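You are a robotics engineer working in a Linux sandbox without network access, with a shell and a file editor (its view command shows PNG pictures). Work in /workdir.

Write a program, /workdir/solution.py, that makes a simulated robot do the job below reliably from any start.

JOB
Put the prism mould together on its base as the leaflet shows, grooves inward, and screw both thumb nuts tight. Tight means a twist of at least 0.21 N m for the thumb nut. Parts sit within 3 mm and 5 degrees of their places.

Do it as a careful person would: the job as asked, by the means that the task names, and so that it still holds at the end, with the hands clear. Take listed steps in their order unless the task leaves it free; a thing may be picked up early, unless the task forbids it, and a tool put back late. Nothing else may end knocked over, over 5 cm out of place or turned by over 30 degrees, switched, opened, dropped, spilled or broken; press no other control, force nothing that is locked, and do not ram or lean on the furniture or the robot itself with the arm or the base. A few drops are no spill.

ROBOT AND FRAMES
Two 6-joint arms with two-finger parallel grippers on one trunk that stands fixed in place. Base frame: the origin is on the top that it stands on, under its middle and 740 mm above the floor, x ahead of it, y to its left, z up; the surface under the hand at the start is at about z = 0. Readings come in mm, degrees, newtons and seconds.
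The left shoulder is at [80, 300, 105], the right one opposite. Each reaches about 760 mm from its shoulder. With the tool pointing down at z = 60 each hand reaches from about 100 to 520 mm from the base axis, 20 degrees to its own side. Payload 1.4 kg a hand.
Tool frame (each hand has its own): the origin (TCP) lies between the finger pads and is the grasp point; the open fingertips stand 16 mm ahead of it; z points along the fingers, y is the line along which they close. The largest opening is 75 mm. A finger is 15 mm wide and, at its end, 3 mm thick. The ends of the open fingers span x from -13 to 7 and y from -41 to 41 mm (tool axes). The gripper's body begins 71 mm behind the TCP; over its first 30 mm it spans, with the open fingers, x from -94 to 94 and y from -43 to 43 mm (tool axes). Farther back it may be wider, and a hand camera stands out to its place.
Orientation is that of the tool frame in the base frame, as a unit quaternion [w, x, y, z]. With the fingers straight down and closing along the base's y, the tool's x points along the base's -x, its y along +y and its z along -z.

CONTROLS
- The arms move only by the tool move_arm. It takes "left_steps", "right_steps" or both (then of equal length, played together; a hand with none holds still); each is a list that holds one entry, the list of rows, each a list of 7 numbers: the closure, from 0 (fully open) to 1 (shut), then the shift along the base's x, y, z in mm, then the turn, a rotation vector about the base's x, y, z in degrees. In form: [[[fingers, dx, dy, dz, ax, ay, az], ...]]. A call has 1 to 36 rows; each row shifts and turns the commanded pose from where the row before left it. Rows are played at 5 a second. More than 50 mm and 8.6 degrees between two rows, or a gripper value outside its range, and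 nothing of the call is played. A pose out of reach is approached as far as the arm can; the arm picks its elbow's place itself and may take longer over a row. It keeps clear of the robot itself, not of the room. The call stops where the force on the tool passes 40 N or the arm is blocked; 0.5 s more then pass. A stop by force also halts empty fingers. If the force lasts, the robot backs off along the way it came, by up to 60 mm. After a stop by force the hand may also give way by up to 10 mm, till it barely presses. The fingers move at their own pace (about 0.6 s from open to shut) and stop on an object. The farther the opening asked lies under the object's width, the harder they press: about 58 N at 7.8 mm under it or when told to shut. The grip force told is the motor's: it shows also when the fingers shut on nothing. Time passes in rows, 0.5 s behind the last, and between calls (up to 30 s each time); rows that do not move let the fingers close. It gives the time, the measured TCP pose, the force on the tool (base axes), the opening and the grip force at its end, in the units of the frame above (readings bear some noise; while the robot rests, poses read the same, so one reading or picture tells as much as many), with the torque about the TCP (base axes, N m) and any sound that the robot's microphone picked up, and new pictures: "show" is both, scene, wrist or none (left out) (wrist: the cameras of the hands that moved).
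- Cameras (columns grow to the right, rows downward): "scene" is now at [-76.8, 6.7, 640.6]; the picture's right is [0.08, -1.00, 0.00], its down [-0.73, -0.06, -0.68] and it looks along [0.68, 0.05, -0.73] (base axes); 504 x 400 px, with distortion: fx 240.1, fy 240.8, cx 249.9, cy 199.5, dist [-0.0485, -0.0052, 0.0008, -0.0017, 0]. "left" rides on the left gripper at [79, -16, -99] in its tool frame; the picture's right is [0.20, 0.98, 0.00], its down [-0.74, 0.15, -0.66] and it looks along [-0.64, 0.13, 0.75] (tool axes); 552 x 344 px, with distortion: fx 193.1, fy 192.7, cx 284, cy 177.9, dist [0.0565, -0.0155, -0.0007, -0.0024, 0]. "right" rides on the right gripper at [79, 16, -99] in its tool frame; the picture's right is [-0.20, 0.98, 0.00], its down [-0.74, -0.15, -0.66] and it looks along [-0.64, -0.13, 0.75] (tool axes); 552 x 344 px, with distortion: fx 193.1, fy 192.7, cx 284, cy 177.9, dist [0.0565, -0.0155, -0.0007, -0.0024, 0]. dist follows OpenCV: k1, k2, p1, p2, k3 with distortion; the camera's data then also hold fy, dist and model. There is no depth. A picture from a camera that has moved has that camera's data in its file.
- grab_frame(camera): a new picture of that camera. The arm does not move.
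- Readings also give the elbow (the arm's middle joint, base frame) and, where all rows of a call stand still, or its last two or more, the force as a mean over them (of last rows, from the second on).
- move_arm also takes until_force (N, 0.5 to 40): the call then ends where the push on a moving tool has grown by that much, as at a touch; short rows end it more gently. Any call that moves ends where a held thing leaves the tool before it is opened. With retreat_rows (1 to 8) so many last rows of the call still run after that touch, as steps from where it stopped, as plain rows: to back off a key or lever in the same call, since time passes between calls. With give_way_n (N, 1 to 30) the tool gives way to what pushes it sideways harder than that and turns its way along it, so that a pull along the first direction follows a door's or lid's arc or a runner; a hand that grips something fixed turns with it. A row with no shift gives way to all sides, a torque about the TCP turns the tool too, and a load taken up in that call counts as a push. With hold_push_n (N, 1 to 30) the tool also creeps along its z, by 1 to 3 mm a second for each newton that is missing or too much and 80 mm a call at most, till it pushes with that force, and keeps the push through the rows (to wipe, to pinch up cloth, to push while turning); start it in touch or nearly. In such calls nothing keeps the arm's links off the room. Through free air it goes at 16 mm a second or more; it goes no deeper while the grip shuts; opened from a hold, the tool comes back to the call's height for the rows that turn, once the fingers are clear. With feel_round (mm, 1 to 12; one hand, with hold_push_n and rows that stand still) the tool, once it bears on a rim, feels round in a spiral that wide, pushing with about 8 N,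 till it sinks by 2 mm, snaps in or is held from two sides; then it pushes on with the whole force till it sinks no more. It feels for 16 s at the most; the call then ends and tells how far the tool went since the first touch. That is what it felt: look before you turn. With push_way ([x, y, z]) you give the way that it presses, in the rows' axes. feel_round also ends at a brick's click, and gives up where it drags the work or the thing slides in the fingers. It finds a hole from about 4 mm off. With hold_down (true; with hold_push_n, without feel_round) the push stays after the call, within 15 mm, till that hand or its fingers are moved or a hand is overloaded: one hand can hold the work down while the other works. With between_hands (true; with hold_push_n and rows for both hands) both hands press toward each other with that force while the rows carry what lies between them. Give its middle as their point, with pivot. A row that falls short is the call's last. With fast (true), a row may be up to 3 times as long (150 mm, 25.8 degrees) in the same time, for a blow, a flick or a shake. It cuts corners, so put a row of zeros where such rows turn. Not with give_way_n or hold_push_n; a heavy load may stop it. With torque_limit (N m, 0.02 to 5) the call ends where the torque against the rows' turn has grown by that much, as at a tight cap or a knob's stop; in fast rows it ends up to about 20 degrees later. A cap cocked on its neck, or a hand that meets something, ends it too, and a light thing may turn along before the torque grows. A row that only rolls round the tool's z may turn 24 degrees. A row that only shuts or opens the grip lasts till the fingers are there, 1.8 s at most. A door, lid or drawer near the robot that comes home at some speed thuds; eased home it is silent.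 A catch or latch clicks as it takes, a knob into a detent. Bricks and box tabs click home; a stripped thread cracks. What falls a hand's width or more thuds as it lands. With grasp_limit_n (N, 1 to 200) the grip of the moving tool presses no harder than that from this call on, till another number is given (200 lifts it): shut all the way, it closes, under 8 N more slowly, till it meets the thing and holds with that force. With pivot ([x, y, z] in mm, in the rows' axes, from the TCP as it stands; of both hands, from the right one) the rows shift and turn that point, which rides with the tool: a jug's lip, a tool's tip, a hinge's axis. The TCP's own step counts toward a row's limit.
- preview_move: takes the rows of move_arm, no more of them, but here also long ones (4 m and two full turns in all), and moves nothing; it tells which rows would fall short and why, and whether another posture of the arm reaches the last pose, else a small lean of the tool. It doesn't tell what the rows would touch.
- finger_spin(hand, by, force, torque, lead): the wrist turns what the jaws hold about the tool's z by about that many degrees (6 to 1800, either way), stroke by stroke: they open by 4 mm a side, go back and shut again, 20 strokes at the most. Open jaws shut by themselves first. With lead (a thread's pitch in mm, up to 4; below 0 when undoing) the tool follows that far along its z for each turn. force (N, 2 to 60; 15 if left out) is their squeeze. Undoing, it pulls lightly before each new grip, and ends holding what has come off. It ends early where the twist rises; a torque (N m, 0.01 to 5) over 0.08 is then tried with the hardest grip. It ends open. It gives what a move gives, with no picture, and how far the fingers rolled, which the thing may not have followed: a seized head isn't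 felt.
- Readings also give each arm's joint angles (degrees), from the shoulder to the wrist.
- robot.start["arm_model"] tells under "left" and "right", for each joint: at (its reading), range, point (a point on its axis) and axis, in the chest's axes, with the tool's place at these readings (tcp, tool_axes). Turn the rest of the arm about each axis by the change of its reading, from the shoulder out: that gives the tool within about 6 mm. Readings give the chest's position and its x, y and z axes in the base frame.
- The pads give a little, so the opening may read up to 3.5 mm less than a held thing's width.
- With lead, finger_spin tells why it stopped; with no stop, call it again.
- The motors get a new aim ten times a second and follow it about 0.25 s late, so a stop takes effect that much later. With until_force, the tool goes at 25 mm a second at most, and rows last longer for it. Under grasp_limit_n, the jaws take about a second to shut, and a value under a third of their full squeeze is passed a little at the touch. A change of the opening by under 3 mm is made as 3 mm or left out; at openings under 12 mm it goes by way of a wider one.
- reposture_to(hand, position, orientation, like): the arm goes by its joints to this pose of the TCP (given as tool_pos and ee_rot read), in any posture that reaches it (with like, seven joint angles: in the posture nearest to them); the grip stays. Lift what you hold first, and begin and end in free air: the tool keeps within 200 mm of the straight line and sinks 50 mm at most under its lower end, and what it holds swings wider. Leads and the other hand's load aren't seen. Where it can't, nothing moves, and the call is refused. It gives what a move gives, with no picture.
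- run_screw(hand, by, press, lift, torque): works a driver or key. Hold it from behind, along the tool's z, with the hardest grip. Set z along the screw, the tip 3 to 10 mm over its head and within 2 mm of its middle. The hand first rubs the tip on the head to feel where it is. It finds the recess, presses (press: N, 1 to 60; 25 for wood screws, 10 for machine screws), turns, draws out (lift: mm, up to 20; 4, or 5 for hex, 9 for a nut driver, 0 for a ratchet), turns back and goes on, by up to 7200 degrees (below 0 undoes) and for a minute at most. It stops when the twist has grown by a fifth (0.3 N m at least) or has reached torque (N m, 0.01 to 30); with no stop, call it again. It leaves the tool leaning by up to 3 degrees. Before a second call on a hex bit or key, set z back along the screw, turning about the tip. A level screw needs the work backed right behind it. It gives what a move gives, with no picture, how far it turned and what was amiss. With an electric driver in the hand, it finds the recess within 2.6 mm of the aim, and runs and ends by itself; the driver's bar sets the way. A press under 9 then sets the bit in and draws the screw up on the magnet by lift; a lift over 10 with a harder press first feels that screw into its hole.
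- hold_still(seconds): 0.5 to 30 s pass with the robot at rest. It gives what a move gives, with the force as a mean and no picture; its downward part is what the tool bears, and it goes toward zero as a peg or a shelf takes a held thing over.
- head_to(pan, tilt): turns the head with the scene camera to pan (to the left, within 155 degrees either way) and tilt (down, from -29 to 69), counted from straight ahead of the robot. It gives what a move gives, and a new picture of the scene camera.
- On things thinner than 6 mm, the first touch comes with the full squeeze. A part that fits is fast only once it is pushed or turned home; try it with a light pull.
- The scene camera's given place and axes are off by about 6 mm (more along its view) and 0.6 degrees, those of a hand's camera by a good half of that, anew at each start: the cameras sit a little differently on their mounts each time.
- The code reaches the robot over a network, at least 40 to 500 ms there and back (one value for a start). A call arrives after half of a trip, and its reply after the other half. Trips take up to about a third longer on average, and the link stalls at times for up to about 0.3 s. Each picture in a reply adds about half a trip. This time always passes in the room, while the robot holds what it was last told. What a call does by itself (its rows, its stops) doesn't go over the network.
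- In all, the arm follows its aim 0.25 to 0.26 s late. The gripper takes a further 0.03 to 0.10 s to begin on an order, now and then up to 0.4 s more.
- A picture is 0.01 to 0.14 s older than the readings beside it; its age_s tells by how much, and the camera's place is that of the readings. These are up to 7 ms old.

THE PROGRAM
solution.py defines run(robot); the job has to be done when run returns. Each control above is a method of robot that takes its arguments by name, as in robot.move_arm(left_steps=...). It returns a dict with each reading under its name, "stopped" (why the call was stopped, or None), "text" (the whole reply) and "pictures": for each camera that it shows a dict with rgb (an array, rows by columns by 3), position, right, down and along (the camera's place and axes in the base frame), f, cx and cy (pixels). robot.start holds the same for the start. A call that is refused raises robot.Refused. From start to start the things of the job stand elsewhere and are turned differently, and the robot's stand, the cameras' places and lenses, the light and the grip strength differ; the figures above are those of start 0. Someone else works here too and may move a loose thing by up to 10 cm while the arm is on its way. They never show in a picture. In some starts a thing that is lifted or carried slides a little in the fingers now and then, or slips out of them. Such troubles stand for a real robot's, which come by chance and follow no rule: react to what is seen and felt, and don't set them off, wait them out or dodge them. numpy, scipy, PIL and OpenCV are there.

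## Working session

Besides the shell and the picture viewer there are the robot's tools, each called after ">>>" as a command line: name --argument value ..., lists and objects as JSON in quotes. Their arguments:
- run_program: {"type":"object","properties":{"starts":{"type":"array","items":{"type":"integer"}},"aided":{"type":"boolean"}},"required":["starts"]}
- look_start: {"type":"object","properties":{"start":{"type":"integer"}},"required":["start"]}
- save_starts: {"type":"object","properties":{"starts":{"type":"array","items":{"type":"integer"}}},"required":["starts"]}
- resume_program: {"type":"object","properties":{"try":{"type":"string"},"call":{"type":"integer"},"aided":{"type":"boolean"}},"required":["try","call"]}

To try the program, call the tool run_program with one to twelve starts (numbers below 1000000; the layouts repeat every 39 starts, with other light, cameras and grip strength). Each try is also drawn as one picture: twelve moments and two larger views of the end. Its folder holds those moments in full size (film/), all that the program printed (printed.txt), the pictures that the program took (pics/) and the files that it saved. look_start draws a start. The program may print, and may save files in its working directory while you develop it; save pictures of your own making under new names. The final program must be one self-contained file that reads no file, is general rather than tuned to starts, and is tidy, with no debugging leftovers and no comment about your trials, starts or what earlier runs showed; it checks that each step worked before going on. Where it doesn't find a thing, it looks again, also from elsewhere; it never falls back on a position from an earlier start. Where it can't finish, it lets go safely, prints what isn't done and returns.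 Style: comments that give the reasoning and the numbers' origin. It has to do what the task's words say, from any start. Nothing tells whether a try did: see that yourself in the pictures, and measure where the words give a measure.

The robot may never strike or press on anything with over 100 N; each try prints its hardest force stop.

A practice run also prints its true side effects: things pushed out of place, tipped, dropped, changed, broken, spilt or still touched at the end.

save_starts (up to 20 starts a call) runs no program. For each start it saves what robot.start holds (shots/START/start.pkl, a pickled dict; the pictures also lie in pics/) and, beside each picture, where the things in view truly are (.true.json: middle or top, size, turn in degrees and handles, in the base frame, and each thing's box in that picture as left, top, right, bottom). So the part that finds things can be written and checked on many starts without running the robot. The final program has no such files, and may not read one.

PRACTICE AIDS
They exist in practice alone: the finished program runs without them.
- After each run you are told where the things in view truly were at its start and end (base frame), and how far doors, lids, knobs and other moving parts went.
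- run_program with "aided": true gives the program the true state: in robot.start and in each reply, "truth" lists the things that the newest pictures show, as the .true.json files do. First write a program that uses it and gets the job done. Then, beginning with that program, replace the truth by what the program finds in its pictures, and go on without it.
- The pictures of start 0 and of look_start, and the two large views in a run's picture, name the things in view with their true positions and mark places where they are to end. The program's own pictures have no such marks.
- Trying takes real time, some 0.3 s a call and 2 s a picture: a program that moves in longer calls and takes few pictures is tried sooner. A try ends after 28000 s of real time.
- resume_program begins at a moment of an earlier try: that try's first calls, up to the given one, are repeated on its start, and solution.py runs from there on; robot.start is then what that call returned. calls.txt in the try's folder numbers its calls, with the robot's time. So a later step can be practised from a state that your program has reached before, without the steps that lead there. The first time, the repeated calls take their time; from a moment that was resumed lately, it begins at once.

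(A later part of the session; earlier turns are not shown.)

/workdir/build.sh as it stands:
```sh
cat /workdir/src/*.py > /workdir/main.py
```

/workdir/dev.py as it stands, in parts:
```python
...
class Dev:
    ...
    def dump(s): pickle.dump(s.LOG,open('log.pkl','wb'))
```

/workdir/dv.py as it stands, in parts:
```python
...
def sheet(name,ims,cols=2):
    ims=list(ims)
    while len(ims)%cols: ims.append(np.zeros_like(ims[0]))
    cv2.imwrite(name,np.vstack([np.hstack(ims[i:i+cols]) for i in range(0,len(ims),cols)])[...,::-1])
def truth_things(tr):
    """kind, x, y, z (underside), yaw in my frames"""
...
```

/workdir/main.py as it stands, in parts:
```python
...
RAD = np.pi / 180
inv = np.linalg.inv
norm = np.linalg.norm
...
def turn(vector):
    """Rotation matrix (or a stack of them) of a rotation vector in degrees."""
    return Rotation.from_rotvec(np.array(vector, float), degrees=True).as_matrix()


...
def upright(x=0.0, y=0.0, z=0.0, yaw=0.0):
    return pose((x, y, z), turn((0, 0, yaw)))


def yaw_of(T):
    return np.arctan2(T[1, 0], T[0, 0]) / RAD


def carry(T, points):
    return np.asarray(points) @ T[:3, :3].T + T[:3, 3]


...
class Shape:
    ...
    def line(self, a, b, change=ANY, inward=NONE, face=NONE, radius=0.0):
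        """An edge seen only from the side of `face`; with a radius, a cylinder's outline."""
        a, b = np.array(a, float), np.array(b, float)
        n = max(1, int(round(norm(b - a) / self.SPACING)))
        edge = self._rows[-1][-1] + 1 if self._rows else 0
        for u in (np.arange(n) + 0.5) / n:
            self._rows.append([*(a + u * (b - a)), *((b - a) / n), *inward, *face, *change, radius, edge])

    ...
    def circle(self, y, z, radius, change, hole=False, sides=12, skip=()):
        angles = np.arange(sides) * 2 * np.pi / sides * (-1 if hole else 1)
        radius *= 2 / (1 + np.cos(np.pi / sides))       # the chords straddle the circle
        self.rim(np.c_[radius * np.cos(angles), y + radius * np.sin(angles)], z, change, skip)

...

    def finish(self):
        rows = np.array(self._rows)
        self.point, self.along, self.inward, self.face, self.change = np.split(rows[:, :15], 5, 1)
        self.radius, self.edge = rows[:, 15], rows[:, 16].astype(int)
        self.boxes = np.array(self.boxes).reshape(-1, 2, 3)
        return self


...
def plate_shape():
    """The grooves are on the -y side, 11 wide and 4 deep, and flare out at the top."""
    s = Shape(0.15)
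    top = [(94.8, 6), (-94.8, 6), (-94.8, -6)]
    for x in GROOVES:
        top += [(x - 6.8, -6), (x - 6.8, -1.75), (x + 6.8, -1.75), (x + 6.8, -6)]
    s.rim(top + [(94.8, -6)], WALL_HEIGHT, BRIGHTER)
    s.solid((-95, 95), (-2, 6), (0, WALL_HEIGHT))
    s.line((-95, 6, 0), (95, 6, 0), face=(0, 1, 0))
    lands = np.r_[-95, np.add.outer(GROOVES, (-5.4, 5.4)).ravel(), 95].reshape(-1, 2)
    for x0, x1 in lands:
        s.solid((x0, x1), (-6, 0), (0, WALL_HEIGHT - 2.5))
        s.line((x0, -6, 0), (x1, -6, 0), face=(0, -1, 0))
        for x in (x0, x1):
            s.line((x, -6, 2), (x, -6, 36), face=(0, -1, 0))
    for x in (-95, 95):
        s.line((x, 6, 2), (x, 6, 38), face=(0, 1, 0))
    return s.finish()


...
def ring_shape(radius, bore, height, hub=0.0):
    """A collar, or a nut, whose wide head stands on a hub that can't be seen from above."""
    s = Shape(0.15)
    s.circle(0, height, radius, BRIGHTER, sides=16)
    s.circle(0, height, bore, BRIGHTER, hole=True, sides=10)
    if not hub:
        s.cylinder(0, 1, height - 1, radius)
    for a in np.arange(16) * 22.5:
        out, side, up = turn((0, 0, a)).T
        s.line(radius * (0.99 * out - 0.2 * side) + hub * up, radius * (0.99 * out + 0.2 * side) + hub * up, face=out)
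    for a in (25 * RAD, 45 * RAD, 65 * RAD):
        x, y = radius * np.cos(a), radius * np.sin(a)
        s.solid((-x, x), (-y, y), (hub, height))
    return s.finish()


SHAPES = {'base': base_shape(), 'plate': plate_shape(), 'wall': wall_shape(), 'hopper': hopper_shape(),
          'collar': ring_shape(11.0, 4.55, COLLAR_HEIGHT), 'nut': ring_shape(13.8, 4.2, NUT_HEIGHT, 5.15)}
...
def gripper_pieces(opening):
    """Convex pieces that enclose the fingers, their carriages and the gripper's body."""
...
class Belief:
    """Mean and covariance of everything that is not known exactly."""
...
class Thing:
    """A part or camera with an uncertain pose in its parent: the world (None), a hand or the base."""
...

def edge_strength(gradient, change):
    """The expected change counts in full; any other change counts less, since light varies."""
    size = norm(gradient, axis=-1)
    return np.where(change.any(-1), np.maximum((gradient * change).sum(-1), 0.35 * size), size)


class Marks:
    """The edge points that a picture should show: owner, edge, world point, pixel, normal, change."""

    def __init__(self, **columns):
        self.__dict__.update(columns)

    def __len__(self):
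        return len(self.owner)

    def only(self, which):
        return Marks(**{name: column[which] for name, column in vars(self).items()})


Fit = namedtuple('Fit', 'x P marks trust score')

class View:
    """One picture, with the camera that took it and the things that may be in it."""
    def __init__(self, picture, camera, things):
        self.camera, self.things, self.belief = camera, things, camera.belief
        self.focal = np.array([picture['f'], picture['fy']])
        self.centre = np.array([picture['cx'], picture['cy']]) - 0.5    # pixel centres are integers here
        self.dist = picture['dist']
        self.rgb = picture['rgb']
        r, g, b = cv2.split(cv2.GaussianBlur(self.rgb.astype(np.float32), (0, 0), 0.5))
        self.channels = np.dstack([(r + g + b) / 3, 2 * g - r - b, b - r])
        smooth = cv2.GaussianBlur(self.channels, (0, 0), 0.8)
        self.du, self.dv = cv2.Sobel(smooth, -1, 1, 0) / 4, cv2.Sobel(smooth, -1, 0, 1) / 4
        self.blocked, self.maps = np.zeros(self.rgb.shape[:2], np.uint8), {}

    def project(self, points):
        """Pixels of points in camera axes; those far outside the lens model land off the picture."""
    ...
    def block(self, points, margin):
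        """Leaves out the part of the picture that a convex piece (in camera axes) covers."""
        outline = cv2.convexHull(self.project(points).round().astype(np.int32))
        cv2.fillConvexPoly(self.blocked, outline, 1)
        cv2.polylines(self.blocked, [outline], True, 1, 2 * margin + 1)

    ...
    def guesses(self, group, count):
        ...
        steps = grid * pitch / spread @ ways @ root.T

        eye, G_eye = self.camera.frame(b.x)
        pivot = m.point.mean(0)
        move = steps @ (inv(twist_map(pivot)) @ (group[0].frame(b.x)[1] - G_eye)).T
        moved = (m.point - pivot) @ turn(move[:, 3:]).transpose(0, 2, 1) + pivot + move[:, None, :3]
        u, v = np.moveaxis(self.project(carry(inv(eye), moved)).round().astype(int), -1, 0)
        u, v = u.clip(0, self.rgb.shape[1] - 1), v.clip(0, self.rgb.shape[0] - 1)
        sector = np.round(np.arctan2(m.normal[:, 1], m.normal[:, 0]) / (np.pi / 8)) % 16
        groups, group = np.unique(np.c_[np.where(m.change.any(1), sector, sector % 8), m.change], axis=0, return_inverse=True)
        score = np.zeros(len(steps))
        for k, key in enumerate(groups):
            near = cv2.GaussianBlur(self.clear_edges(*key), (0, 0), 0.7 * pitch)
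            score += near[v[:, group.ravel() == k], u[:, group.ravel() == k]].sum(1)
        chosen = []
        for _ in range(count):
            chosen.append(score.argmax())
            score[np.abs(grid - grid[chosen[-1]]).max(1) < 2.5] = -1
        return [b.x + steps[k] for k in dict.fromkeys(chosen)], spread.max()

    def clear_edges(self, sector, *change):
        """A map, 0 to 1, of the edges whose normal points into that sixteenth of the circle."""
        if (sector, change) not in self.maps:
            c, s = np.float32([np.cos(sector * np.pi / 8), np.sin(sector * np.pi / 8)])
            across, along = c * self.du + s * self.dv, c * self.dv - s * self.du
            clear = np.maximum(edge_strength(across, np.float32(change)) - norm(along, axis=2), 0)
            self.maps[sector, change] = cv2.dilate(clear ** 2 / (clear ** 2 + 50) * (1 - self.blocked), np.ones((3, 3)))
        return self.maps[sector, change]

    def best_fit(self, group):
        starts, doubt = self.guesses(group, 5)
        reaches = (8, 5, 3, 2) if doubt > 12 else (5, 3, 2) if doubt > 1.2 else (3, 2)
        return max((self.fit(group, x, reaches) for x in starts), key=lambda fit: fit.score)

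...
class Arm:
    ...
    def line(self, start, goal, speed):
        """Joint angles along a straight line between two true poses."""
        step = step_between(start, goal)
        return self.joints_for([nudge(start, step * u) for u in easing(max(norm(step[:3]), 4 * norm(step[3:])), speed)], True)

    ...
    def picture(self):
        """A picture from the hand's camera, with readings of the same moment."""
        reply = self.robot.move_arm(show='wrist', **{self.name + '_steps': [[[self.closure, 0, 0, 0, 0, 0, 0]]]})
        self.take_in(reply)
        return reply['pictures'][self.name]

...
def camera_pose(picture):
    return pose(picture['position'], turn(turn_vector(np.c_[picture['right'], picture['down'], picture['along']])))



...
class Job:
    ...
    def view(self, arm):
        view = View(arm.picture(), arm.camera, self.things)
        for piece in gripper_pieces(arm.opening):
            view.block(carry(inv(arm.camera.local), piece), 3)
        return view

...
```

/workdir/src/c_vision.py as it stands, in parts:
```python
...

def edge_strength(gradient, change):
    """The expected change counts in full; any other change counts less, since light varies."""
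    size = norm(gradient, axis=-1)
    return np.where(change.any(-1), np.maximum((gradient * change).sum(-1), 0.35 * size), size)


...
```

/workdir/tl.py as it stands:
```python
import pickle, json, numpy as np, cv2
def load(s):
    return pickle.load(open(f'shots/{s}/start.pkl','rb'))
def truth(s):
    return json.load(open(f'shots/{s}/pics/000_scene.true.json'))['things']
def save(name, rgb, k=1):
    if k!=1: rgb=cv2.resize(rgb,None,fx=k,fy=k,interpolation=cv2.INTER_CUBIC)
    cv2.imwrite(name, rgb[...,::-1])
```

View /workdir/v/a.png

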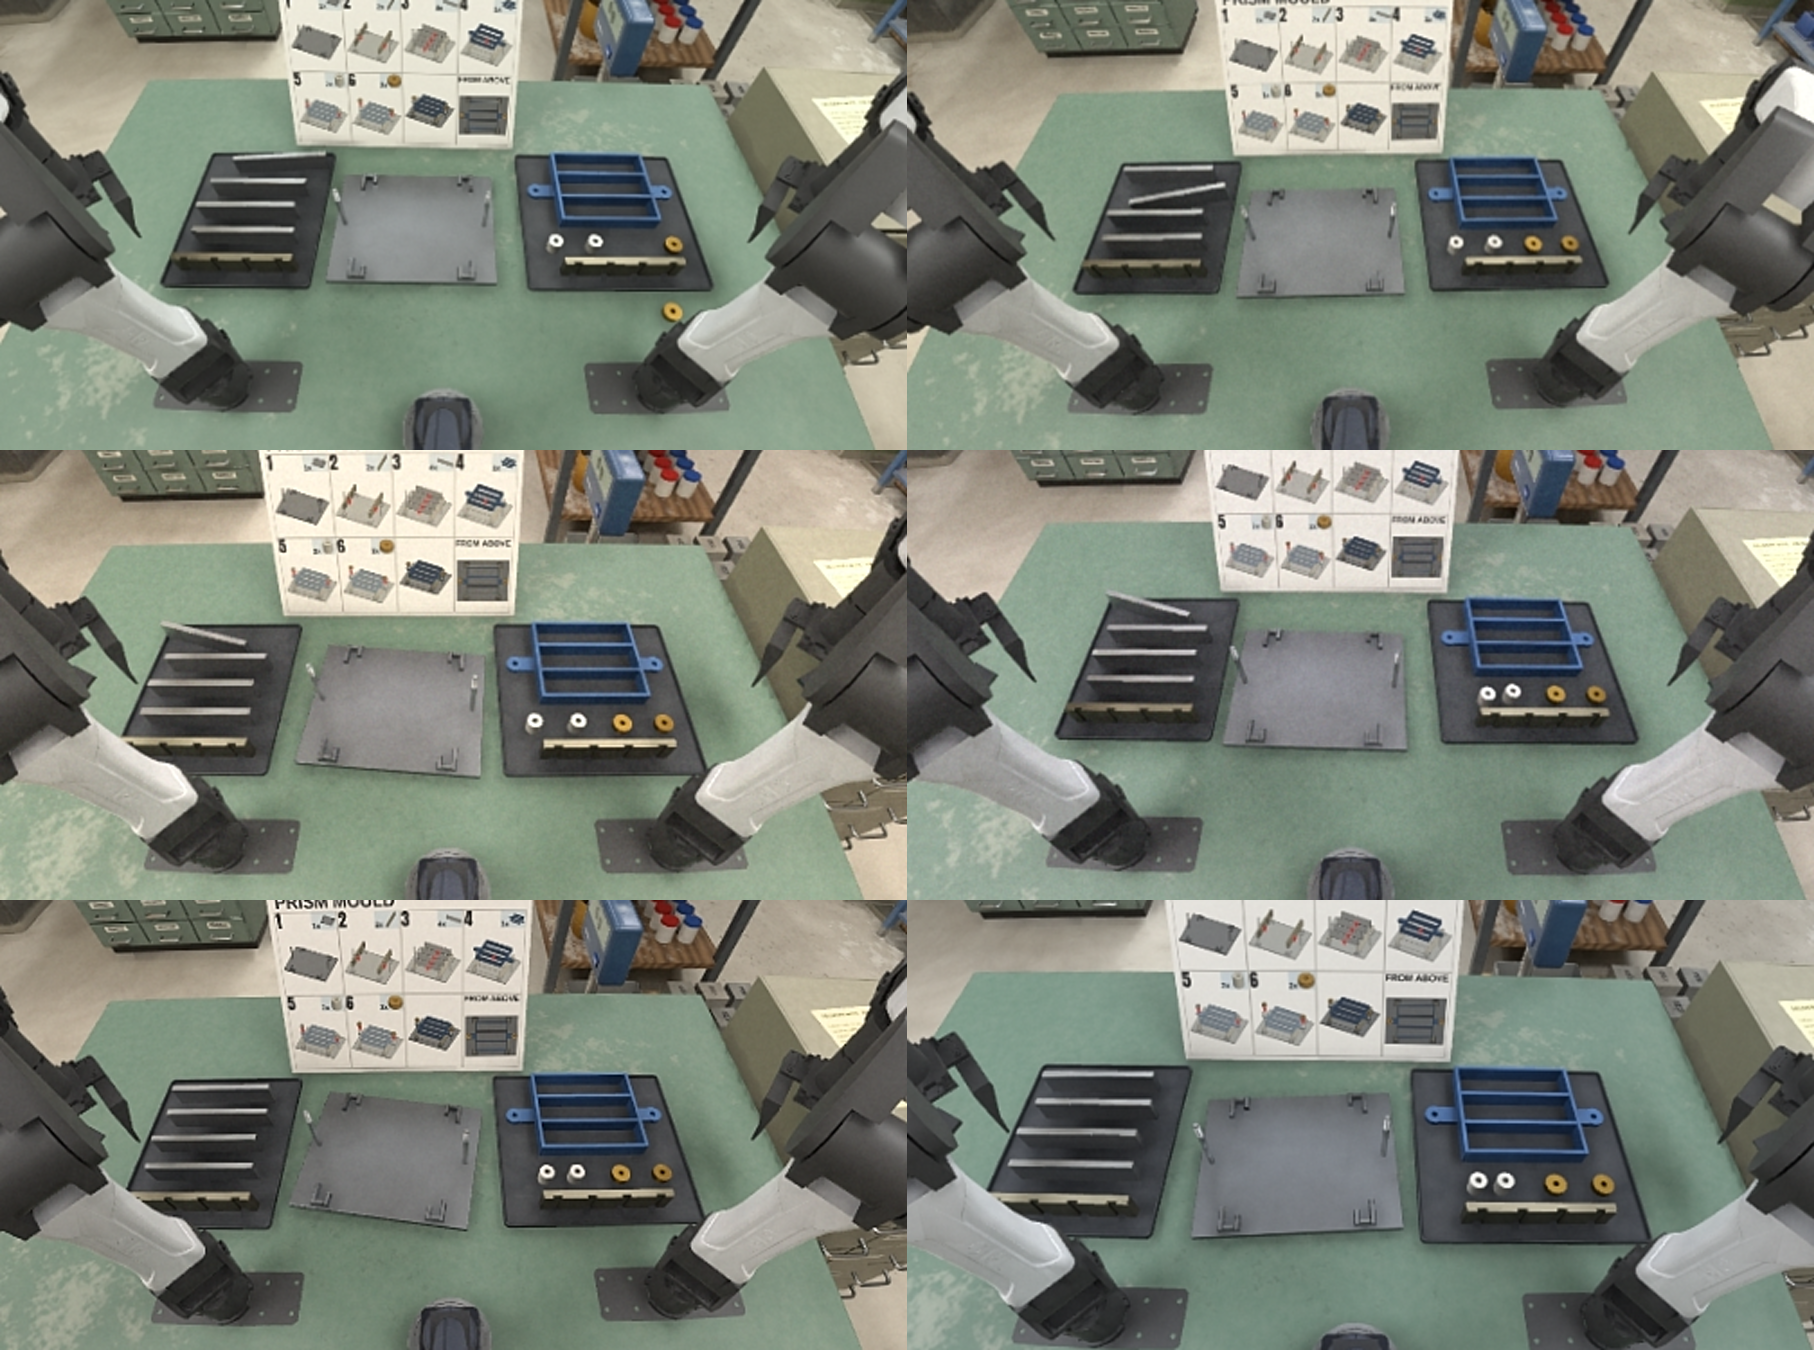

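View /workdir/v/b.png

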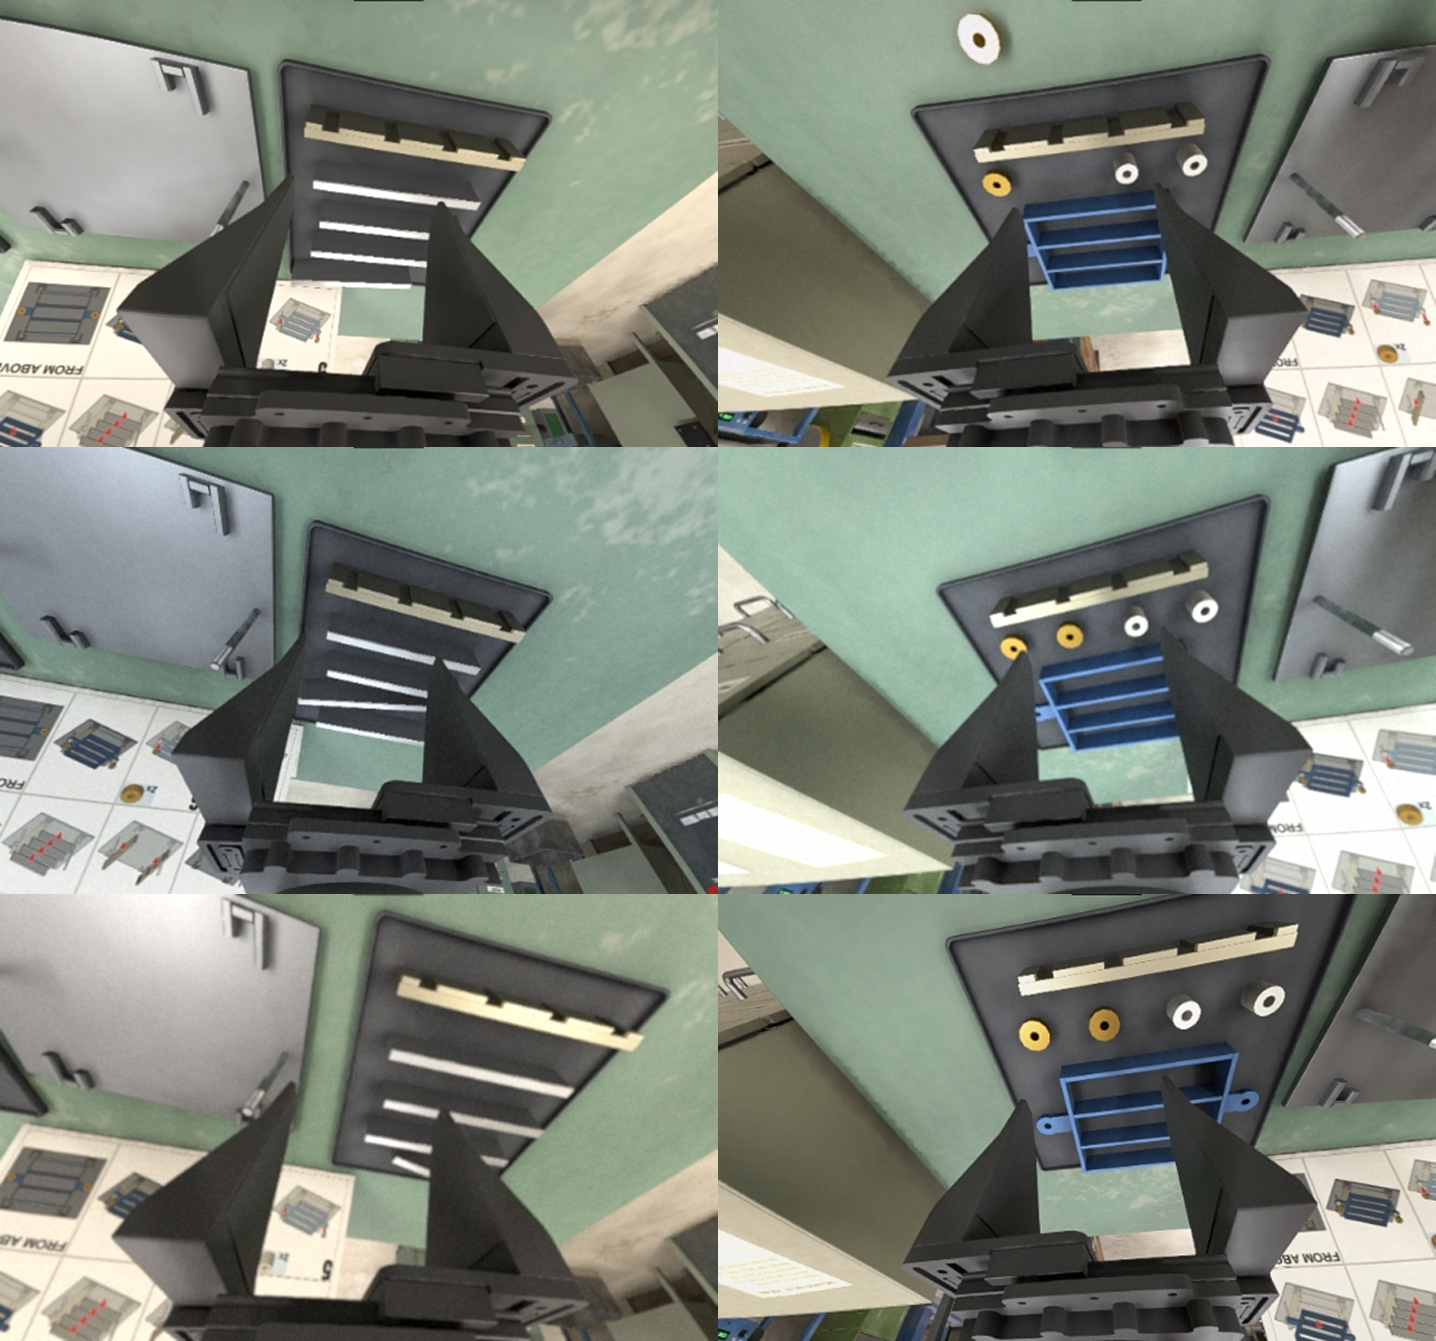

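```bash
cd /workdir && python - <<'E'
import re
p='src/c_vision.py'; s=open(p).read()
old=s[s.index("    def clear_edges(self, sector"):s.index("    def best_fit(")]
s=s.replace(old,'')
s=s.replace('''class Marks:''','''class EdgeMaps(dict):
    """By (sector, *change): a map, 0 to 1, of the edges whose normal points into that sixteenth of the circle."""

    def __init__(self, channels, blocked):
        smooth = cv2.GaussianBlur(channels, (0, 0), 0.8)
        self.du, self.dv, self.blocked = cv2.Sobel(smooth, -1, 1, 0) / 4, cv2.Sobel(smooth, -1, 0, 1) / 4, blocked

    def __missing__(self, key):
        sector, *change = key
        c, s = np.float32([np.cos(sector * np.pi / 8), np.sin(sector * np.pi / 8)])
        across, along = c * self.du + s * self.dv, c * self.dv - s * self.du
        clear = np.maximum(edge_strength(across, np.float32(change)) - norm(along, axis=2), 0)
        self[key] = cv2.dilate(clear ** 2 / (clear ** 2 + 50) * (self.blocked == 0), np.ones((3, 3)))
        return self[key]


def sectors(normals):
    return np.round(np.arctan2(normals[:, 1], normals[:, 0]) / (np.pi / 8)) % 16


class Marks:''')
s=s.replace('''        smooth = cv2.GaussianBlur(self.channels, (0, 0), 0.8)
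        self.du, self.dv = cv2.Sobel(smooth, -1, 1, 0) / 4, cv2.Sobel(smooth, -1, 0, 1) / 4
        self.blocked, self.maps = np.zeros(self.rgb.shape[:2], np.uint8), {}
''','''        self.blocked = np.zeros(self.rgb.shape[:2], np.uint8)
        self.maps = EdgeMaps(self.channels, self.blocked)
''')
s=s.replace("sector = np.round(np.arctan2(m.normal[:, 1], m.normal[:, 0]) / (np.pi / 8)) % 16","sector = sectors(m.normal)")
s=s.replace("self.clear_edges(*key)","self.maps[tuple(key)]")
s+='''

    # ---- finding parts whose place is unknown

    def sample(self, points):
        """The picture's colours at world points, and which of these points are in view."""
        pixels = self.project(carry(inv(self.camera.pose), points))
        return cv2.remap(self.rgb, pixels.astype(np.float32), None, cv2.INTER_LINEAR), self.free(pixels)

    def outlines(self, shape, floor, count):
        """The poses on `floor` at which the rim of a part's top shows best, in a plan drawn from the picture."""
        rim = shape.top[::1 + len(shape.top) // 70]
        xs, ys = np.meshgrid(np.arange(*TABLE[0], CELL), np.arange(*TABLE[1], CELL))
        rgb, free = self.sample(np.dstack([xs, ys, 0 * xs + floor + shape.point[rim[0], 2]]))
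        maps = EdgeMaps(channels_of(rgb), ~free)
        reach = norm(shape.point[rim, :2], axis=1).max()
        pad = int(reach / CELL) + 1
        # What is hidden counts as a third of an edge, so that a part may be partly hidden but not wholly.
        padded = [np.pad(np.where(free, maps[(sector, *shape.change[rim[0]])], 0.3), pad) for sector in range(16)]
        best, best_yaw = np.zeros_like(xs), np.zeros_like(xs)
        for yaw in np.arange(0, shape.period, 5 / reach / RAD):       # steps that move its ends by 5 mm
            R, score = turn((0, 0, yaw)), 0
            for (u, v, _), k in zip(np.round(shape.point[rim] @ R.T / CELL).astype(int) + pad, sectors(shape.inward[rim] @ R.T)):
                score += padded[int(k)][v:v + xs.shape[0], u:u + xs.shape[1]]
            best_yaw[score > best], best = yaw, np.maximum(score, best)
        best, found = cv2.GaussianBlur(best, (0, 0), 0.8), []
        for _ in range(count):
            k = np.unravel_index(best.argmax(), best.shape)
            found.append((best[k] / len(rim), upright(xs[k], ys[k], floor, best_yaw[k])))
            away = np.abs(carry(inv(found[-1][1]), np.dstack([xs, ys, xs])))[..., :2]
            best[(away < np.abs(shape.point[rim, :2]).max(0) + 6).all(2)] = 0
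        return found
'''
s=s.replace('''        r, g, b = cv2.split(cv2.GaussianBlur(self.rgb.astype(np.float32), (0, 0), 0.5))
        self.channels = np.dstack([(r + g + b) / 3, 2 * g - r - b, b - r])
''','''        self.channels = channels_of(self.rgb)
''')
s=s.replace('''def edge_strength(''','''def channels_of(rgb):
    r, g, b = cv2.split(cv2.GaussianBlur(rgb.astype(np.float32), (0, 0), 0.5))
    return np.dstack([(r + g + b) / 3, 2 * g - r - b, b - r])


def edge_strength(''')
s=s.replace('''Fit = namedtuple''','''TABLE, CELL = ((20, 560), (-560, 580)), 2.0      # the part of the table that the arms can reach, and its grid
Fit = namedtuple''')
open(p,'w').write(s)
p='src/b_shapes.py'; s=open(p).read()
s=s.replace('''    def finish(self):
        rows = np.array(self._rows)''','''    def finish(self, period=180):
        """`period` is the turn after which it looks the same from above."""
        rows, self.period = np.array(self._rows), period''')
s=s.replace('''        self.boxes = np.array(self.boxes).reshape(-1, 2, 3)
''','''        self.boxes = np.array(self.boxes).reshape(-1, 2, 3)
        self.top = np.flatnonzero(self.point[:, 2] == self.point[0, 2])      # the rim of the face drawn first
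''')
s=s.replace('''        s.line((x, 6, 2), (x, 6, 38), face=(0, 1, 0))
    return s.finish()''','''        s.line((x, 6, 2), (x, 6, 38), face=(0, 1, 0))
    return s.finish(360)''')
s=s.replace('''(hub, height))
    return s.finish()''','''(hub, height))
    return s.finish(1)''')
open(p,'w').write(s)
E
sh build.sh
cat > ds.py <<'E'
"""dataset for search tests"""
from main import *
from dv import *
from tl import load,truth
import glob
def data(kinds='sph'):
    out=[]
    if 's' in kinds:
        for s in range(39): out.append(('s%d'%s,load(s)['pictures']['scene'],truth_things(truth(s)),None))
    for f in sorted(glob.glob('runs/017*/parked.pkl')):
        d=pickle.load(open(f,'rb')); n=f.split('start')[1].split('/')[0]
        tr=truth_things(d[1][2])
        if 'p' in kinds: out+=[('p%s_%d'%(n,k),d[k][1],tr,None) for k in (0,1)]
        if 'h' in kinds: out+=[('h%s_%d'%(n,k),d[k][1],tr,d[k][3:]) for k in (2,3)]
    return out
def mkview(pic,hand):
    b=Belief()
    cam=Thing(b,'camera',hand[0] if hand else camera_pose(pic),(8,8,8,2,2,2) if hand else (4,4,4,.4,.4,.4))
    v=View(pic,cam,[])
    if hand:
        for piece in gripper_pieces(75): v.block(carry(inv(hand[1]),piece),3)
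    return v
E
cat > t20.py <<'E'
from ds import *
import time
res={}
for name,pic,tr,hand in data('p')[::2]:
    v=mkview(pic,hand); t0=time.time(); line=name
    for kind,n in dict(base=1,hopper=1,plate=2,wall=4,nut=2,collar=2).items():
        sh=SHAPES[kind]; c=v.outlines(sh,2 if kind!='base' else 0,n+(6 if kind in('wall','plate') else 3)); line+='\n  '+kind
        for sc,T in c:
            near=min(tr,key=lambda t:np.hypot(t[1]-T[0,3],t[2]-T[1,3])); d=np.hypot(near[1]-T[0,3],near[2]-T[1,3])
            line+=' %s%.2f'%(near[0][0].upper() if d<15 and near[0]==kind else near[0][0] if d<20 else '?',sc)
            if d<15 and near[0]==kind:
                rgb,fr=v.sample(carry(T,sh.point[sh.top]+2.5*sh.inward[sh.top])[None]); res.setdefault(kind,[]).append([*np.median(rgb[fr],0),d,(yaw_of(T)-near[4]+180)%360-180])
    if name[1]in'12': print(line,time.time()-t0)
for k,r in res.items(): r=np.array(r); print(k,len(r),r.min(0),np.median(r,0),r.max(0))
E
python t20.py
```

```text
p12_0
  base b0.70 ?0.55 ?0.51 ?0.34
  hopper h0.83 ?0.70 ?0.48 ?0.44
  plate p0.91 w0.84 w0.84 w0.84 P0.82 ?0.80 ?0.79 ?0.77
  wall w0.98 W0.98 w0.98 ?0.97 ?0.93 h0.92 w0.92 ?0.92 ?0.91 ?0.82
  nut c0.98 c0.98 n0.96 n0.91 ?0.75
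  collar C0.99 c0.99 n0.95 n0.89 ?0.79 1.8952996730804443
p17_0
  base B0.60 ?0.52 ?0.48 ?0.32
  hopper H0.72 ?0.60 ?0.44 ?0.43
  plate P0.90 w0.84 w0.83 w0.83 w0.81 P0.81 ?0.78 ?0.74
  wall W0.97 W0.97 W0.96 W0.96 p0.96 ?0.90 p0.90 ?0.87 h0.85 W0.82
  nut c0.98 c0.98 N0.95 N0.88 ?0.70
  collar C0.98 C0.98 n0.94 n0.88 ?0.72 1.906238317489624
p19_0
  base B0.65 ?0.58 ?0.54 ?0.35
  hopper H0.74 ?0.66 ?0.48 ?0.45
  plate P0.91 P0.87 w0.85 w0.85 w0.84 w0.84 ?0.80 ?0.75
  wall W0.98 W0.98 W0.98 W0.97 p0.97 p0.95 ?0.91 ?0.89 ?0.88 ?0.80
  nut c0.98 c0.97 N0.94 N0.82 ?0.72
  collar C0.98 C0.98 n0.90 n0.84 ?0.75 1.9370834827423096
p21_0
  base B0.68 ?0.60 ?0.54 p0.37
  hopper H0.80 ?0.67 ?0.55 ?0.47
  plate P0.91 P0.88 w0.86 w0.85 w0.84 w0.84 ?0.79 ?0.77
  wall W0.98 W0.98 W0.98 W0.97 p0.97 p0.95 ?0.93 ?0.90 ?0.88 W0.85
  nut c0.98 c0.97 N0.97 N0.94 ?0.75
  collar C0.99 C0.98 n0.95 n0.92 ?0.78 1.948782205581665
p24_0
  base B0.65 w0.54 ?0.45 ?0.35
  hopper H0.81 w0.67 ?0.53 ?0.51
  plate P0.91 w0.86 w0.86 w0.85 w0.84 P0.84 ?0.79 ?0.76
  wall W0.98 W0.98 W0.98 W0.98 p0.97 p0.93 ?0.92 h0.91 ?0.90 ?0.86
  nut c0.98 c0.98 N0.96 N0.90 ?0.71
  collar C0.99 C0.99 n0.94 n0.88 ?0.76 1.9666221141815186
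p26_0
  base B0.60 w0.45 ?0.45 ?0.33
  hopper H0.77 ?0.64 ?0.49 w0.40
  plate P0.90 w0.86 w0.86 w0.86 P0.83 w0.80 ?0.80 ?0.79
  wall W0.98 W0.98 W0.97 ?0.97 ?0.93 W0.93 p0.93 ?0.92 ?0.90 ?0.81
  nut c0.98 c0.98 N0.97 N0.91 ?0.77
  collar C0.99 C0.98 n0.94 n0.87 ?0.78 1.9819145202636719
p28_0
  base B0.59 w0.47 h0.46 n0.28
  hopper H0.68 w0.58 ?0.47 ?0.43
  plate P0.90 w0.85 w0.83 w0.83 P0.83 w0.78 ?0.77 ?0.74
  wall w0.98 W0.97 W0.97 p0.95 w0.94 p0.92 ?0.88 ?0.86 ?0.86 ?0.80
  nut c0.97 c0.97 N0.94 N0.87 ?0.69
  collar C0.97 C0.97 n0.91 n0.84 ?0.69 1.9640061855316162
plate 21 [ 114.    101.     83.      2.   -179.47] [170.   162.   140.     6.32  -1.42] [202.   186.   160.    13.42   1.6 ]
wall 43 [  48.     51.     49.      0.   -179.94] [ 170.    165.    158.5     8.94 -179.94] [192.   195.5  190.    14.56 179.52]
collar 21 [215.   207.   193.5    1.41 -95.  ] [244.5  244.5  238.5    5.83  90.  ] [254.   254.   250.5   14.21 173.  ]
base 11 [ 100.    107.     99.5     1.41 -179.25] [114.5  119.   113.     7.21   0.67] [135.5  135.   130.    14.32 179.75]
hopper 10 [ 77.  98. 126.   2.   0.] [ 91.   113.   143.     8.49   0.  ] [110.   129.   157.5   14.14 177.94]
nut 20 [140.   108.    58.5    3.16  -5.  ] [172.   139.25  77.75   7.07  90.  ] [213.   174.   101.    13.15  90.  ]
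```

```bash
cd /workdir && cat > t21.py <<'E'
from ds import *
ims=[]
D=data('ph')
for name,pic,tr,hand in [d for d in D if d[0] in ('p12_0','p26_1','p8_1','h8_2')]:
    v=mkview(pic,hand); im=cv2.resize(v.rgb,(1008,800) if not hand else (1104,688),interpolation=cv2.INTER_CUBIC)
    for kind,n,col in (('wall',12,(255,0,0)),('nut',7,(255,0,255)),('base',3,(0,255,255))):
        sh=SHAPES[kind]
        for sc,T in v.outlines(sh,2,n):
            px=(v.project(carry(inv(v.camera.pose)@T,sh.point[sh.top]))+.5)*2-.5
            for p in px[::2]: cv2.circle(im,tuple(p.round().astype(int)),1,col,-1)
            cv2.putText(im,'%.2f'%sc,tuple(px[0].astype(int)),0,.45,(255,255,0),1)
    ims.append(im[100:688,:1008])
sheet('v/a.png',ims)
E
python t21.py
```

```text
(no output)
```

View /workdir/v/a.png

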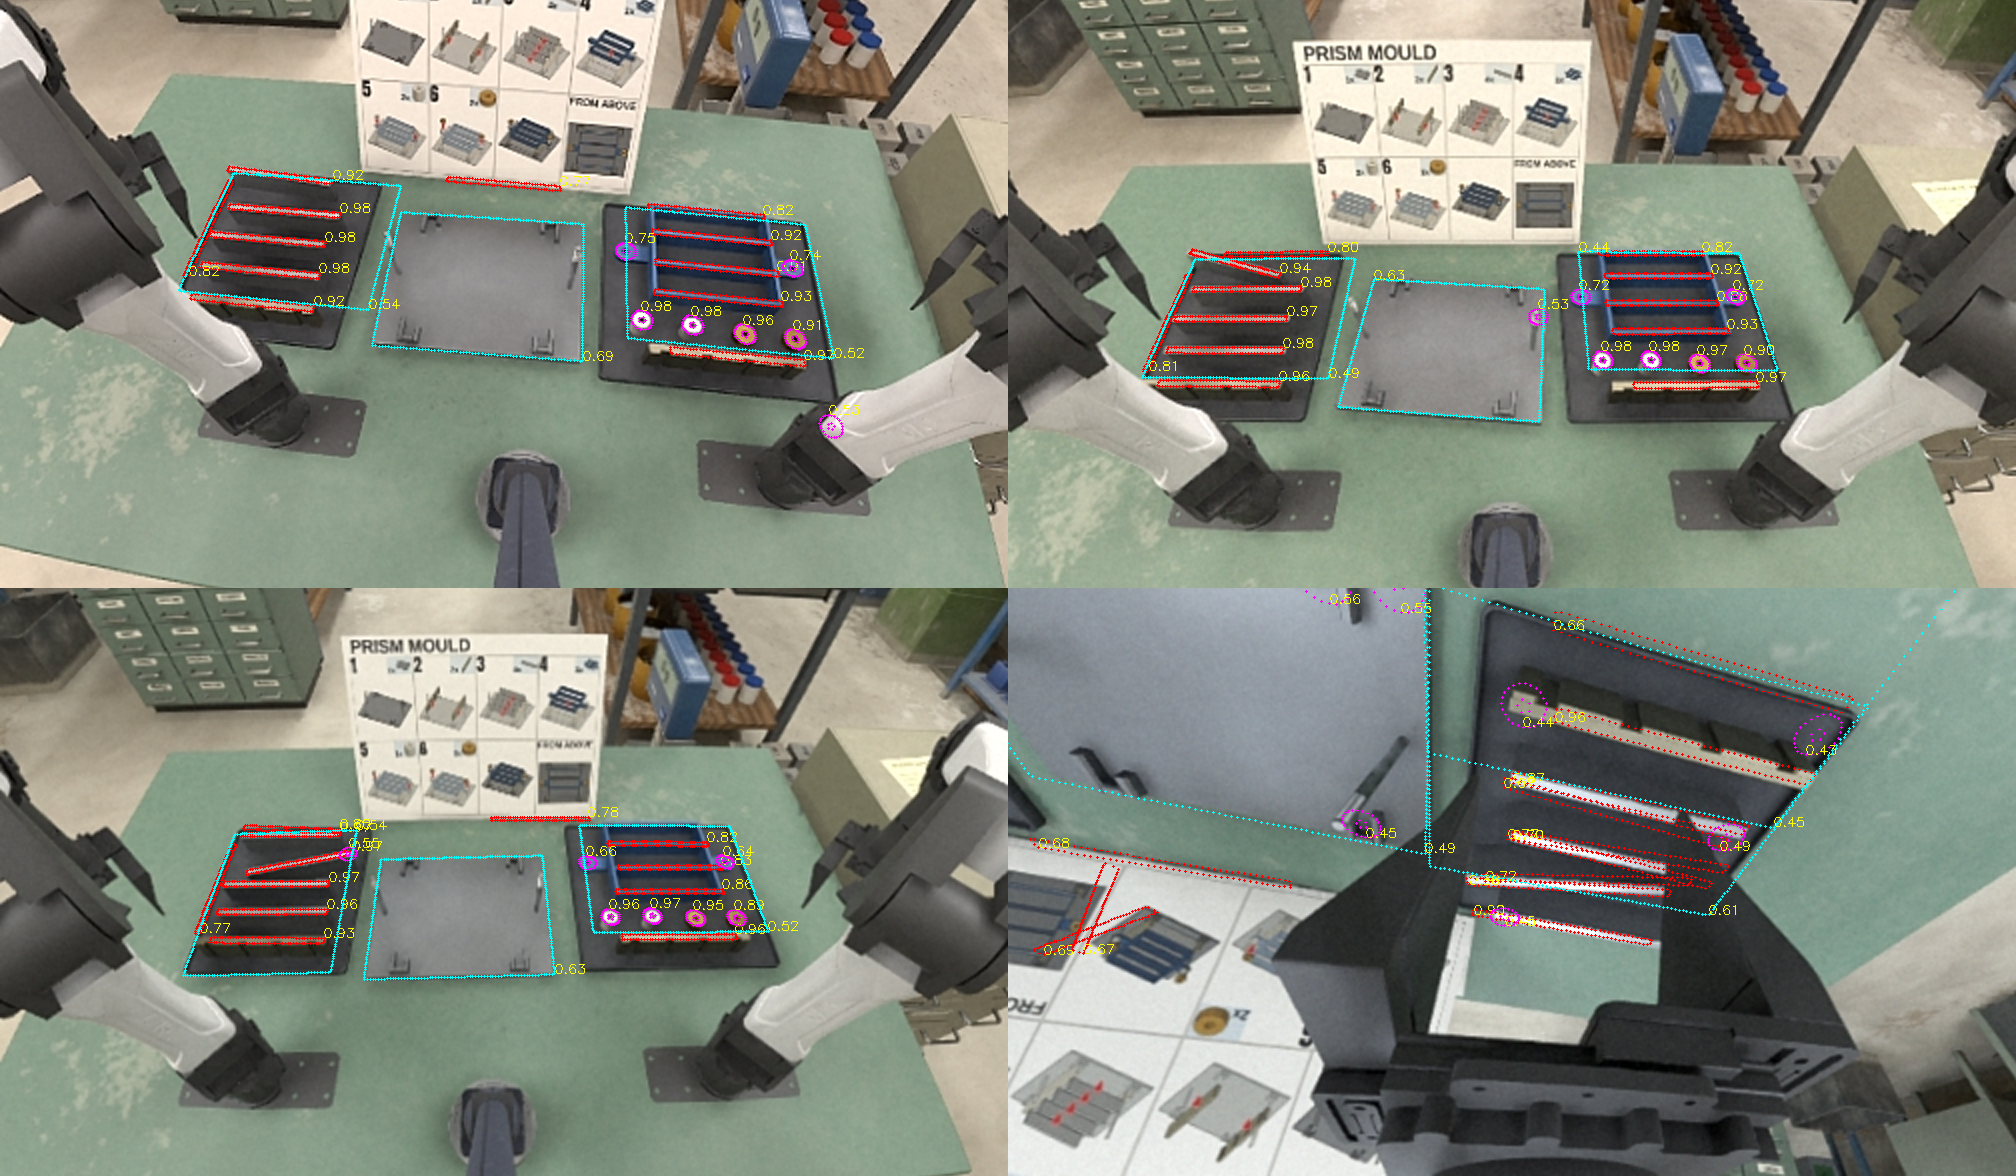

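```bash
cd /workdir && python - <<'E'
p='src/c_vision.py'; s=open(p).read()
s=s.replace('''def edge_strength(gradient, change):
    """The expected change counts in full; any other change counts less, since light varies."""
    size = norm(gradient, axis=-1)
    return np.where(change.any(-1), np.maximum((gradient * change).sum(-1), 0.35 * size), size)''','''def edge_strength(gradient, change, other=0.35):
    """The expected change counts in full; any other change counts less, since light varies."""
    size = norm(gradient, axis=-1)
    return np.where(change.any(-1), np.maximum((gradient * change).sum(-1), other * size), size)''')
s=s.replace('''    def __init__(self, channels, blocked):
''','''    def __init__(self, channels, blocked, other=0.35):
''').replace('''cv2.Sobel(smooth, -1, 0, 1) / 4, blocked
''','''cv2.Sobel(smooth, -1, 0, 1) / 4, blocked
        self.other = other
''').replace("edge_strength(across, np.float32(change))","edge_strength(across, np.float32(change), self.other)").replace("EdgeMaps(channels_of(rgb), ~free)","EdgeMaps(channels_of(rgb), ~free, other=0)")
open(p,'w').write(s)
E
sh build.sh; cat > t20.py <<'E'
from ds import *
import time
rows=[]
for name,pic,tr,hand in data('sph'):
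    if name[0]=='s' and int(name[1:])%3: continue
    v=mkview(pic,hand)
    xs,ys=np.meshgrid(np.arange(20,560,6.),np.arange(-560,580,6.)); rgb,free=v.sample(np.dstack([xs,ys,0*xs])); px=rgb[free].astype(float)+1
    g=np.log(px[:,1]**2/px[:,0]/px[:,2]); tab=np.median(px[(g>.2)&(px[:,1]>60)],0)
    for kind,n in dict(base=1,hopper=1,plate=2,wall=4,nut=2,collar=2).items():
        sh=SHAPES[kind]
        for sc,T in v.outlines(sh,2,n+(6 if kind in('wall','plate') else 4)):
            near=min(tr,key=lambda t:np.hypot(t[1]-T[0,3],t[2]-T[1,3])+(t[0]!=kind)*12); d=np.hypot(near[1]-T[0,3],near[2]-T[1,3])
            rgb,fr=v.sample(carry(T,sh.point[sh.top]+2.5*sh.inward[sh.top])[None])
            if fr.sum()<3: continue
            c=np.log((np.median(rgb[fr],0)+1)/tab)
            rows.append((name,kind,near[0] if d<(24 if not hand else 30) else '?',sc,c.mean(),c[0]-c[2],2*c[1]-c[0]-c[2],fr.mean(),d,(yaw_of(T)-near[4]+90)%360-90,*tab))
pickle.dump(rows,open('/tmp/rows.pkl','wb'))
E
time python t20.py; cat > t22.py <<'E'
import pickle,numpy as np
np.set_printoptions(precision=2,suppress=True,linewidth=200)
rows=pickle.load(open('/tmp/rows.pkl','rb'))
for cam in 'psh':
  print('CAM',cam,'score bright tint green')
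  for kind in ('base','hopper','plate','wall','nut','collar'):
    for what in sorted({r[2] for r in rows if r[1]==kind},key=lambda w:w!=kind):
        a=np.array([r[3:7] for r in rows if r[0][0]==cam and r[1]==kind and r[2]==what and r[3]>.5])
        if len(a) and (cam!='s' or what==kind): print(' ',kind,what,len(a),a.min(0),np.median(a,0),a.max(0))
print([(r[0],round(r[9])) for r in rows if r[1]==r[2]=='plate' and abs(r[9])>8 and r[3]>.6])
E
python t22.py
```

```text
CAM p score bright tint green
  base base 24 [ 0.55 -0.27 -0.01 -0.32] [ 0.62 -0.16  0.01 -0.19] [ 0.69 -0.05  0.03 -0.13]
  hopper hopper 16 [ 0.5  -0.32 -0.6  -0.35] [ 0.54 -0.15 -0.46 -0.31] [ 0.67 -0.03 -0.4  -0.28]
  plate plate 48 [ 0.81 -0.24  0.17 -0.23] [ 0.88  0.15  0.2  -0.2 ] [ 0.92  0.28  0.27 -0.15]
  plate ? 48 [ 0.7  -0.59 -0.58 -0.4 ] [ 0.77 -0.44 -0.47 -0.34] [ 0.83  0.21  0.03 -0.19]
  plate hopper 5 [ 0.74 -0.42 -0.55 -0.38] [ 0.76 -0.36 -0.5  -0.36] [ 0.78 -0.3  -0.46 -0.29]
  plate wall 91 [ 0.78 -0.13 -0.02 -0.31] [ 0.82  0.06  0.03 -0.27] [ 0.85  0.24  0.1  -0.1 ]
  wall wall 96 [ 0.91  0.08 -0.03 -0.31] [ 0.98  0.22  0.03 -0.28] [ 0.99  0.35  0.09 -0.22]
  wall hopper 19 [ 0.82 -0.26 -0.5  -0.35] [ 0.9  -0.19 -0.45 -0.32] [ 0.93 -0.08 -0.42 -0.24]
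  wall plate 45 [ 0.89 -0.11  0.19 -0.22] [ 0.95  0.21  0.22 -0.19] [ 0.97  0.35  0.25 -0.14]
  wall ? 80 [ 0.72 -0.36 -0.56 -0.36] [ 0.88 -0.21 -0.46 -0.31] [ 0.97  0.5   0.22 -0.18]
  nut nut 48 [ 0.81 -0.26  0.68 -0.  ] [ 0.94 -0.04  0.75  0.05] [0.97 0.09 0.81 0.14]
  nut ? 48 [ 0.63 -0.1  -0.54 -0.37] [ 0.71 -0.06 -0.5  -0.32] [ 0.78 -0.02 -0.46 -0.28]
  nut collar 48 [ 0.95  0.18 -0.01 -0.3 ] [ 0.98  0.29  0.04 -0.27] [ 0.99  0.41  0.09 -0.23]
  collar collar 48 [ 0.95  0.5  -0.05 -0.3 ] [ 0.98  0.57  0.03 -0.27] [ 0.99  0.65  0.1  -0.21]
  collar nut 47 [ 0.81 -0.23  0.79  0.06] [ 0.91 -0.03  0.85  0.13] [0.95 0.09 0.94 0.18]
  collar ? 49 [ 0.62 -0.12 -0.56 -0.35] [ 0.71 -0.03 -0.52 -0.31] [0.9  0.02 0.83 0.08]
CAM s score bright tint green
  base base 12 [ 0.51 -0.37 -0.01 -0.24] [ 0.59 -0.27  0.01 -0.19] [ 0.67 -0.17  0.04 -0.14]
  hopper hopper 7 [ 0.51 -0.24 -0.5  -0.31] [ 0.54 -0.17 -0.48 -0.3 ] [ 0.62 -0.1  -0.44 -0.26]
  plate plate 13 [ 0.88  0.13  0.16 -0.22] [ 0.91  0.27  0.18 -0.19] [ 0.92  0.33  0.21 -0.15]
  wall wall 43 [ 0.65  0.16 -0.01 -0.31] [ 0.97  0.31  0.02 -0.27] [ 0.98  0.45  0.06 -0.24]
  nut nut 26 [ 0.92  0.06  0.67 -0.01] [0.96 0.11 0.71 0.06] [0.97 0.2  0.79 0.08]
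  collar collar 26 [ 0.97  0.39 -0.03 -0.29] [ 0.98  0.52  0.06 -0.26] [ 0.99  0.59  0.1  -0.21]
CAM h score bright tint green
  base base 5 [ 0.5  -0.25 -0.01 -0.24] [ 0.51 -0.22  0.02 -0.15] [ 0.56 -0.15  0.03 -0.11]
  base wall 3 [ 0.51 -0.67 -0.03 -0.22] [ 0.52 -0.6  -0.02 -0.21] [ 0.54 -0.55 -0.01 -0.21]
  hopper hopper 10 [ 0.54 -0.35 -0.58 -0.31] [ 0.57 -0.22 -0.52 -0.29] [ 0.67 -0.06 -0.42 -0.25]
  plate plate 28 [ 0.6  -0.55 -0.01 -0.31] [ 0.92  0.18  0.22 -0.18] [ 0.94  0.51  0.25 -0.12]
  plate ? 106 [ 0.5  -0.9  -0.66 -0.46] [ 0.59 -0.33 -0.01 -0.25] [0.83 0.52 0.25 0.17]
  plate nut 1 [ 0.69 -0.72 -0.45 -0.32] [ 0.69 -0.72 -0.45 -0.32] [ 0.69 -0.72 -0.45 -0.32]
  plate hopper 12 [ 0.55 -0.71 -0.64 -0.44] [ 0.63 -0.46 -0.5  -0.31] [ 0.75 -0.35 -0.29 -0.22]
  plate wall 43 [ 0.52 -0.04 -0.05 -0.3 ] [ 0.74  0.32  0.03 -0.27] [ 0.84  0.51  0.07 -0.01]
  wall wall 47 [ 0.54  0.25 -0.06 -0.3 ] [ 0.84  0.48  0.02 -0.27] [ 0.99  0.61  0.06 -0.25]
  wall hopper 15 [ 0.62 -0.4  -0.6  -0.31] [ 0.72 -0.17 -0.49 -0.29] [ 0.86 -0.13 -0.46 -0.27]
  wall plate 27 [ 0.54 -0.65 -0.03 -0.28] [ 0.96  0.23  0.23 -0.17] [ 0.97  0.5   0.25 -0.13]
  wall ? 151 [ 0.52 -0.73 -0.57 -0.4 ] [ 0.62 -0.04  0.   -0.24] [0.95 0.55 0.26 0.08]
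  nut nut 24 [ 0.67 -0.39  0.01 -0.28] [0.94 0.07 0.88 0.18] [0.98 0.46 1.06 0.27]
  nut ? 45 [ 0.5  -0.56 -0.58 -0.31] [ 0.55  0.03 -0.01 -0.27] [ 0.79  0.39  0.1  -0.2 ]
  nut collar 24 [ 0.93  0.07 -0.02 -0.27] [ 0.98  0.29  0.05 -0.25] [ 0.99  0.4   0.1  -0.22]
  collar collar 24 [ 0.97  0.39 -0.03 -0.28] [ 0.99  0.44  0.06 -0.25] [ 0.99  0.54  0.11 -0.22]
  collar nut 25 [ 0.63 -0.41  0.01 -0.28] [0.92 0.05 0.95 0.25] [0.97 0.46 1.12 0.31]
  collar ? 95 [ 0.5  -0.52 -0.61 -0.32] [ 0.55  0.01  0.01 -0.26] [ 0.76  0.42  0.25 -0.06]
[('s21', 181), ('s27', 181), ('p21_0', 181), ('p21_1', 181), ('h24_2', 181), ('p3_0', 181), ('h3_2', 181), ('p30_0', 181), ('p30_1', 181), ('h30_2', 178), ('h35_3', 181), ('p8_0', 181), ('p8_0', 181), ('p8_1', 181)]
real	2m4.123s
user	1m56.737s
sys	0m7.663s
```

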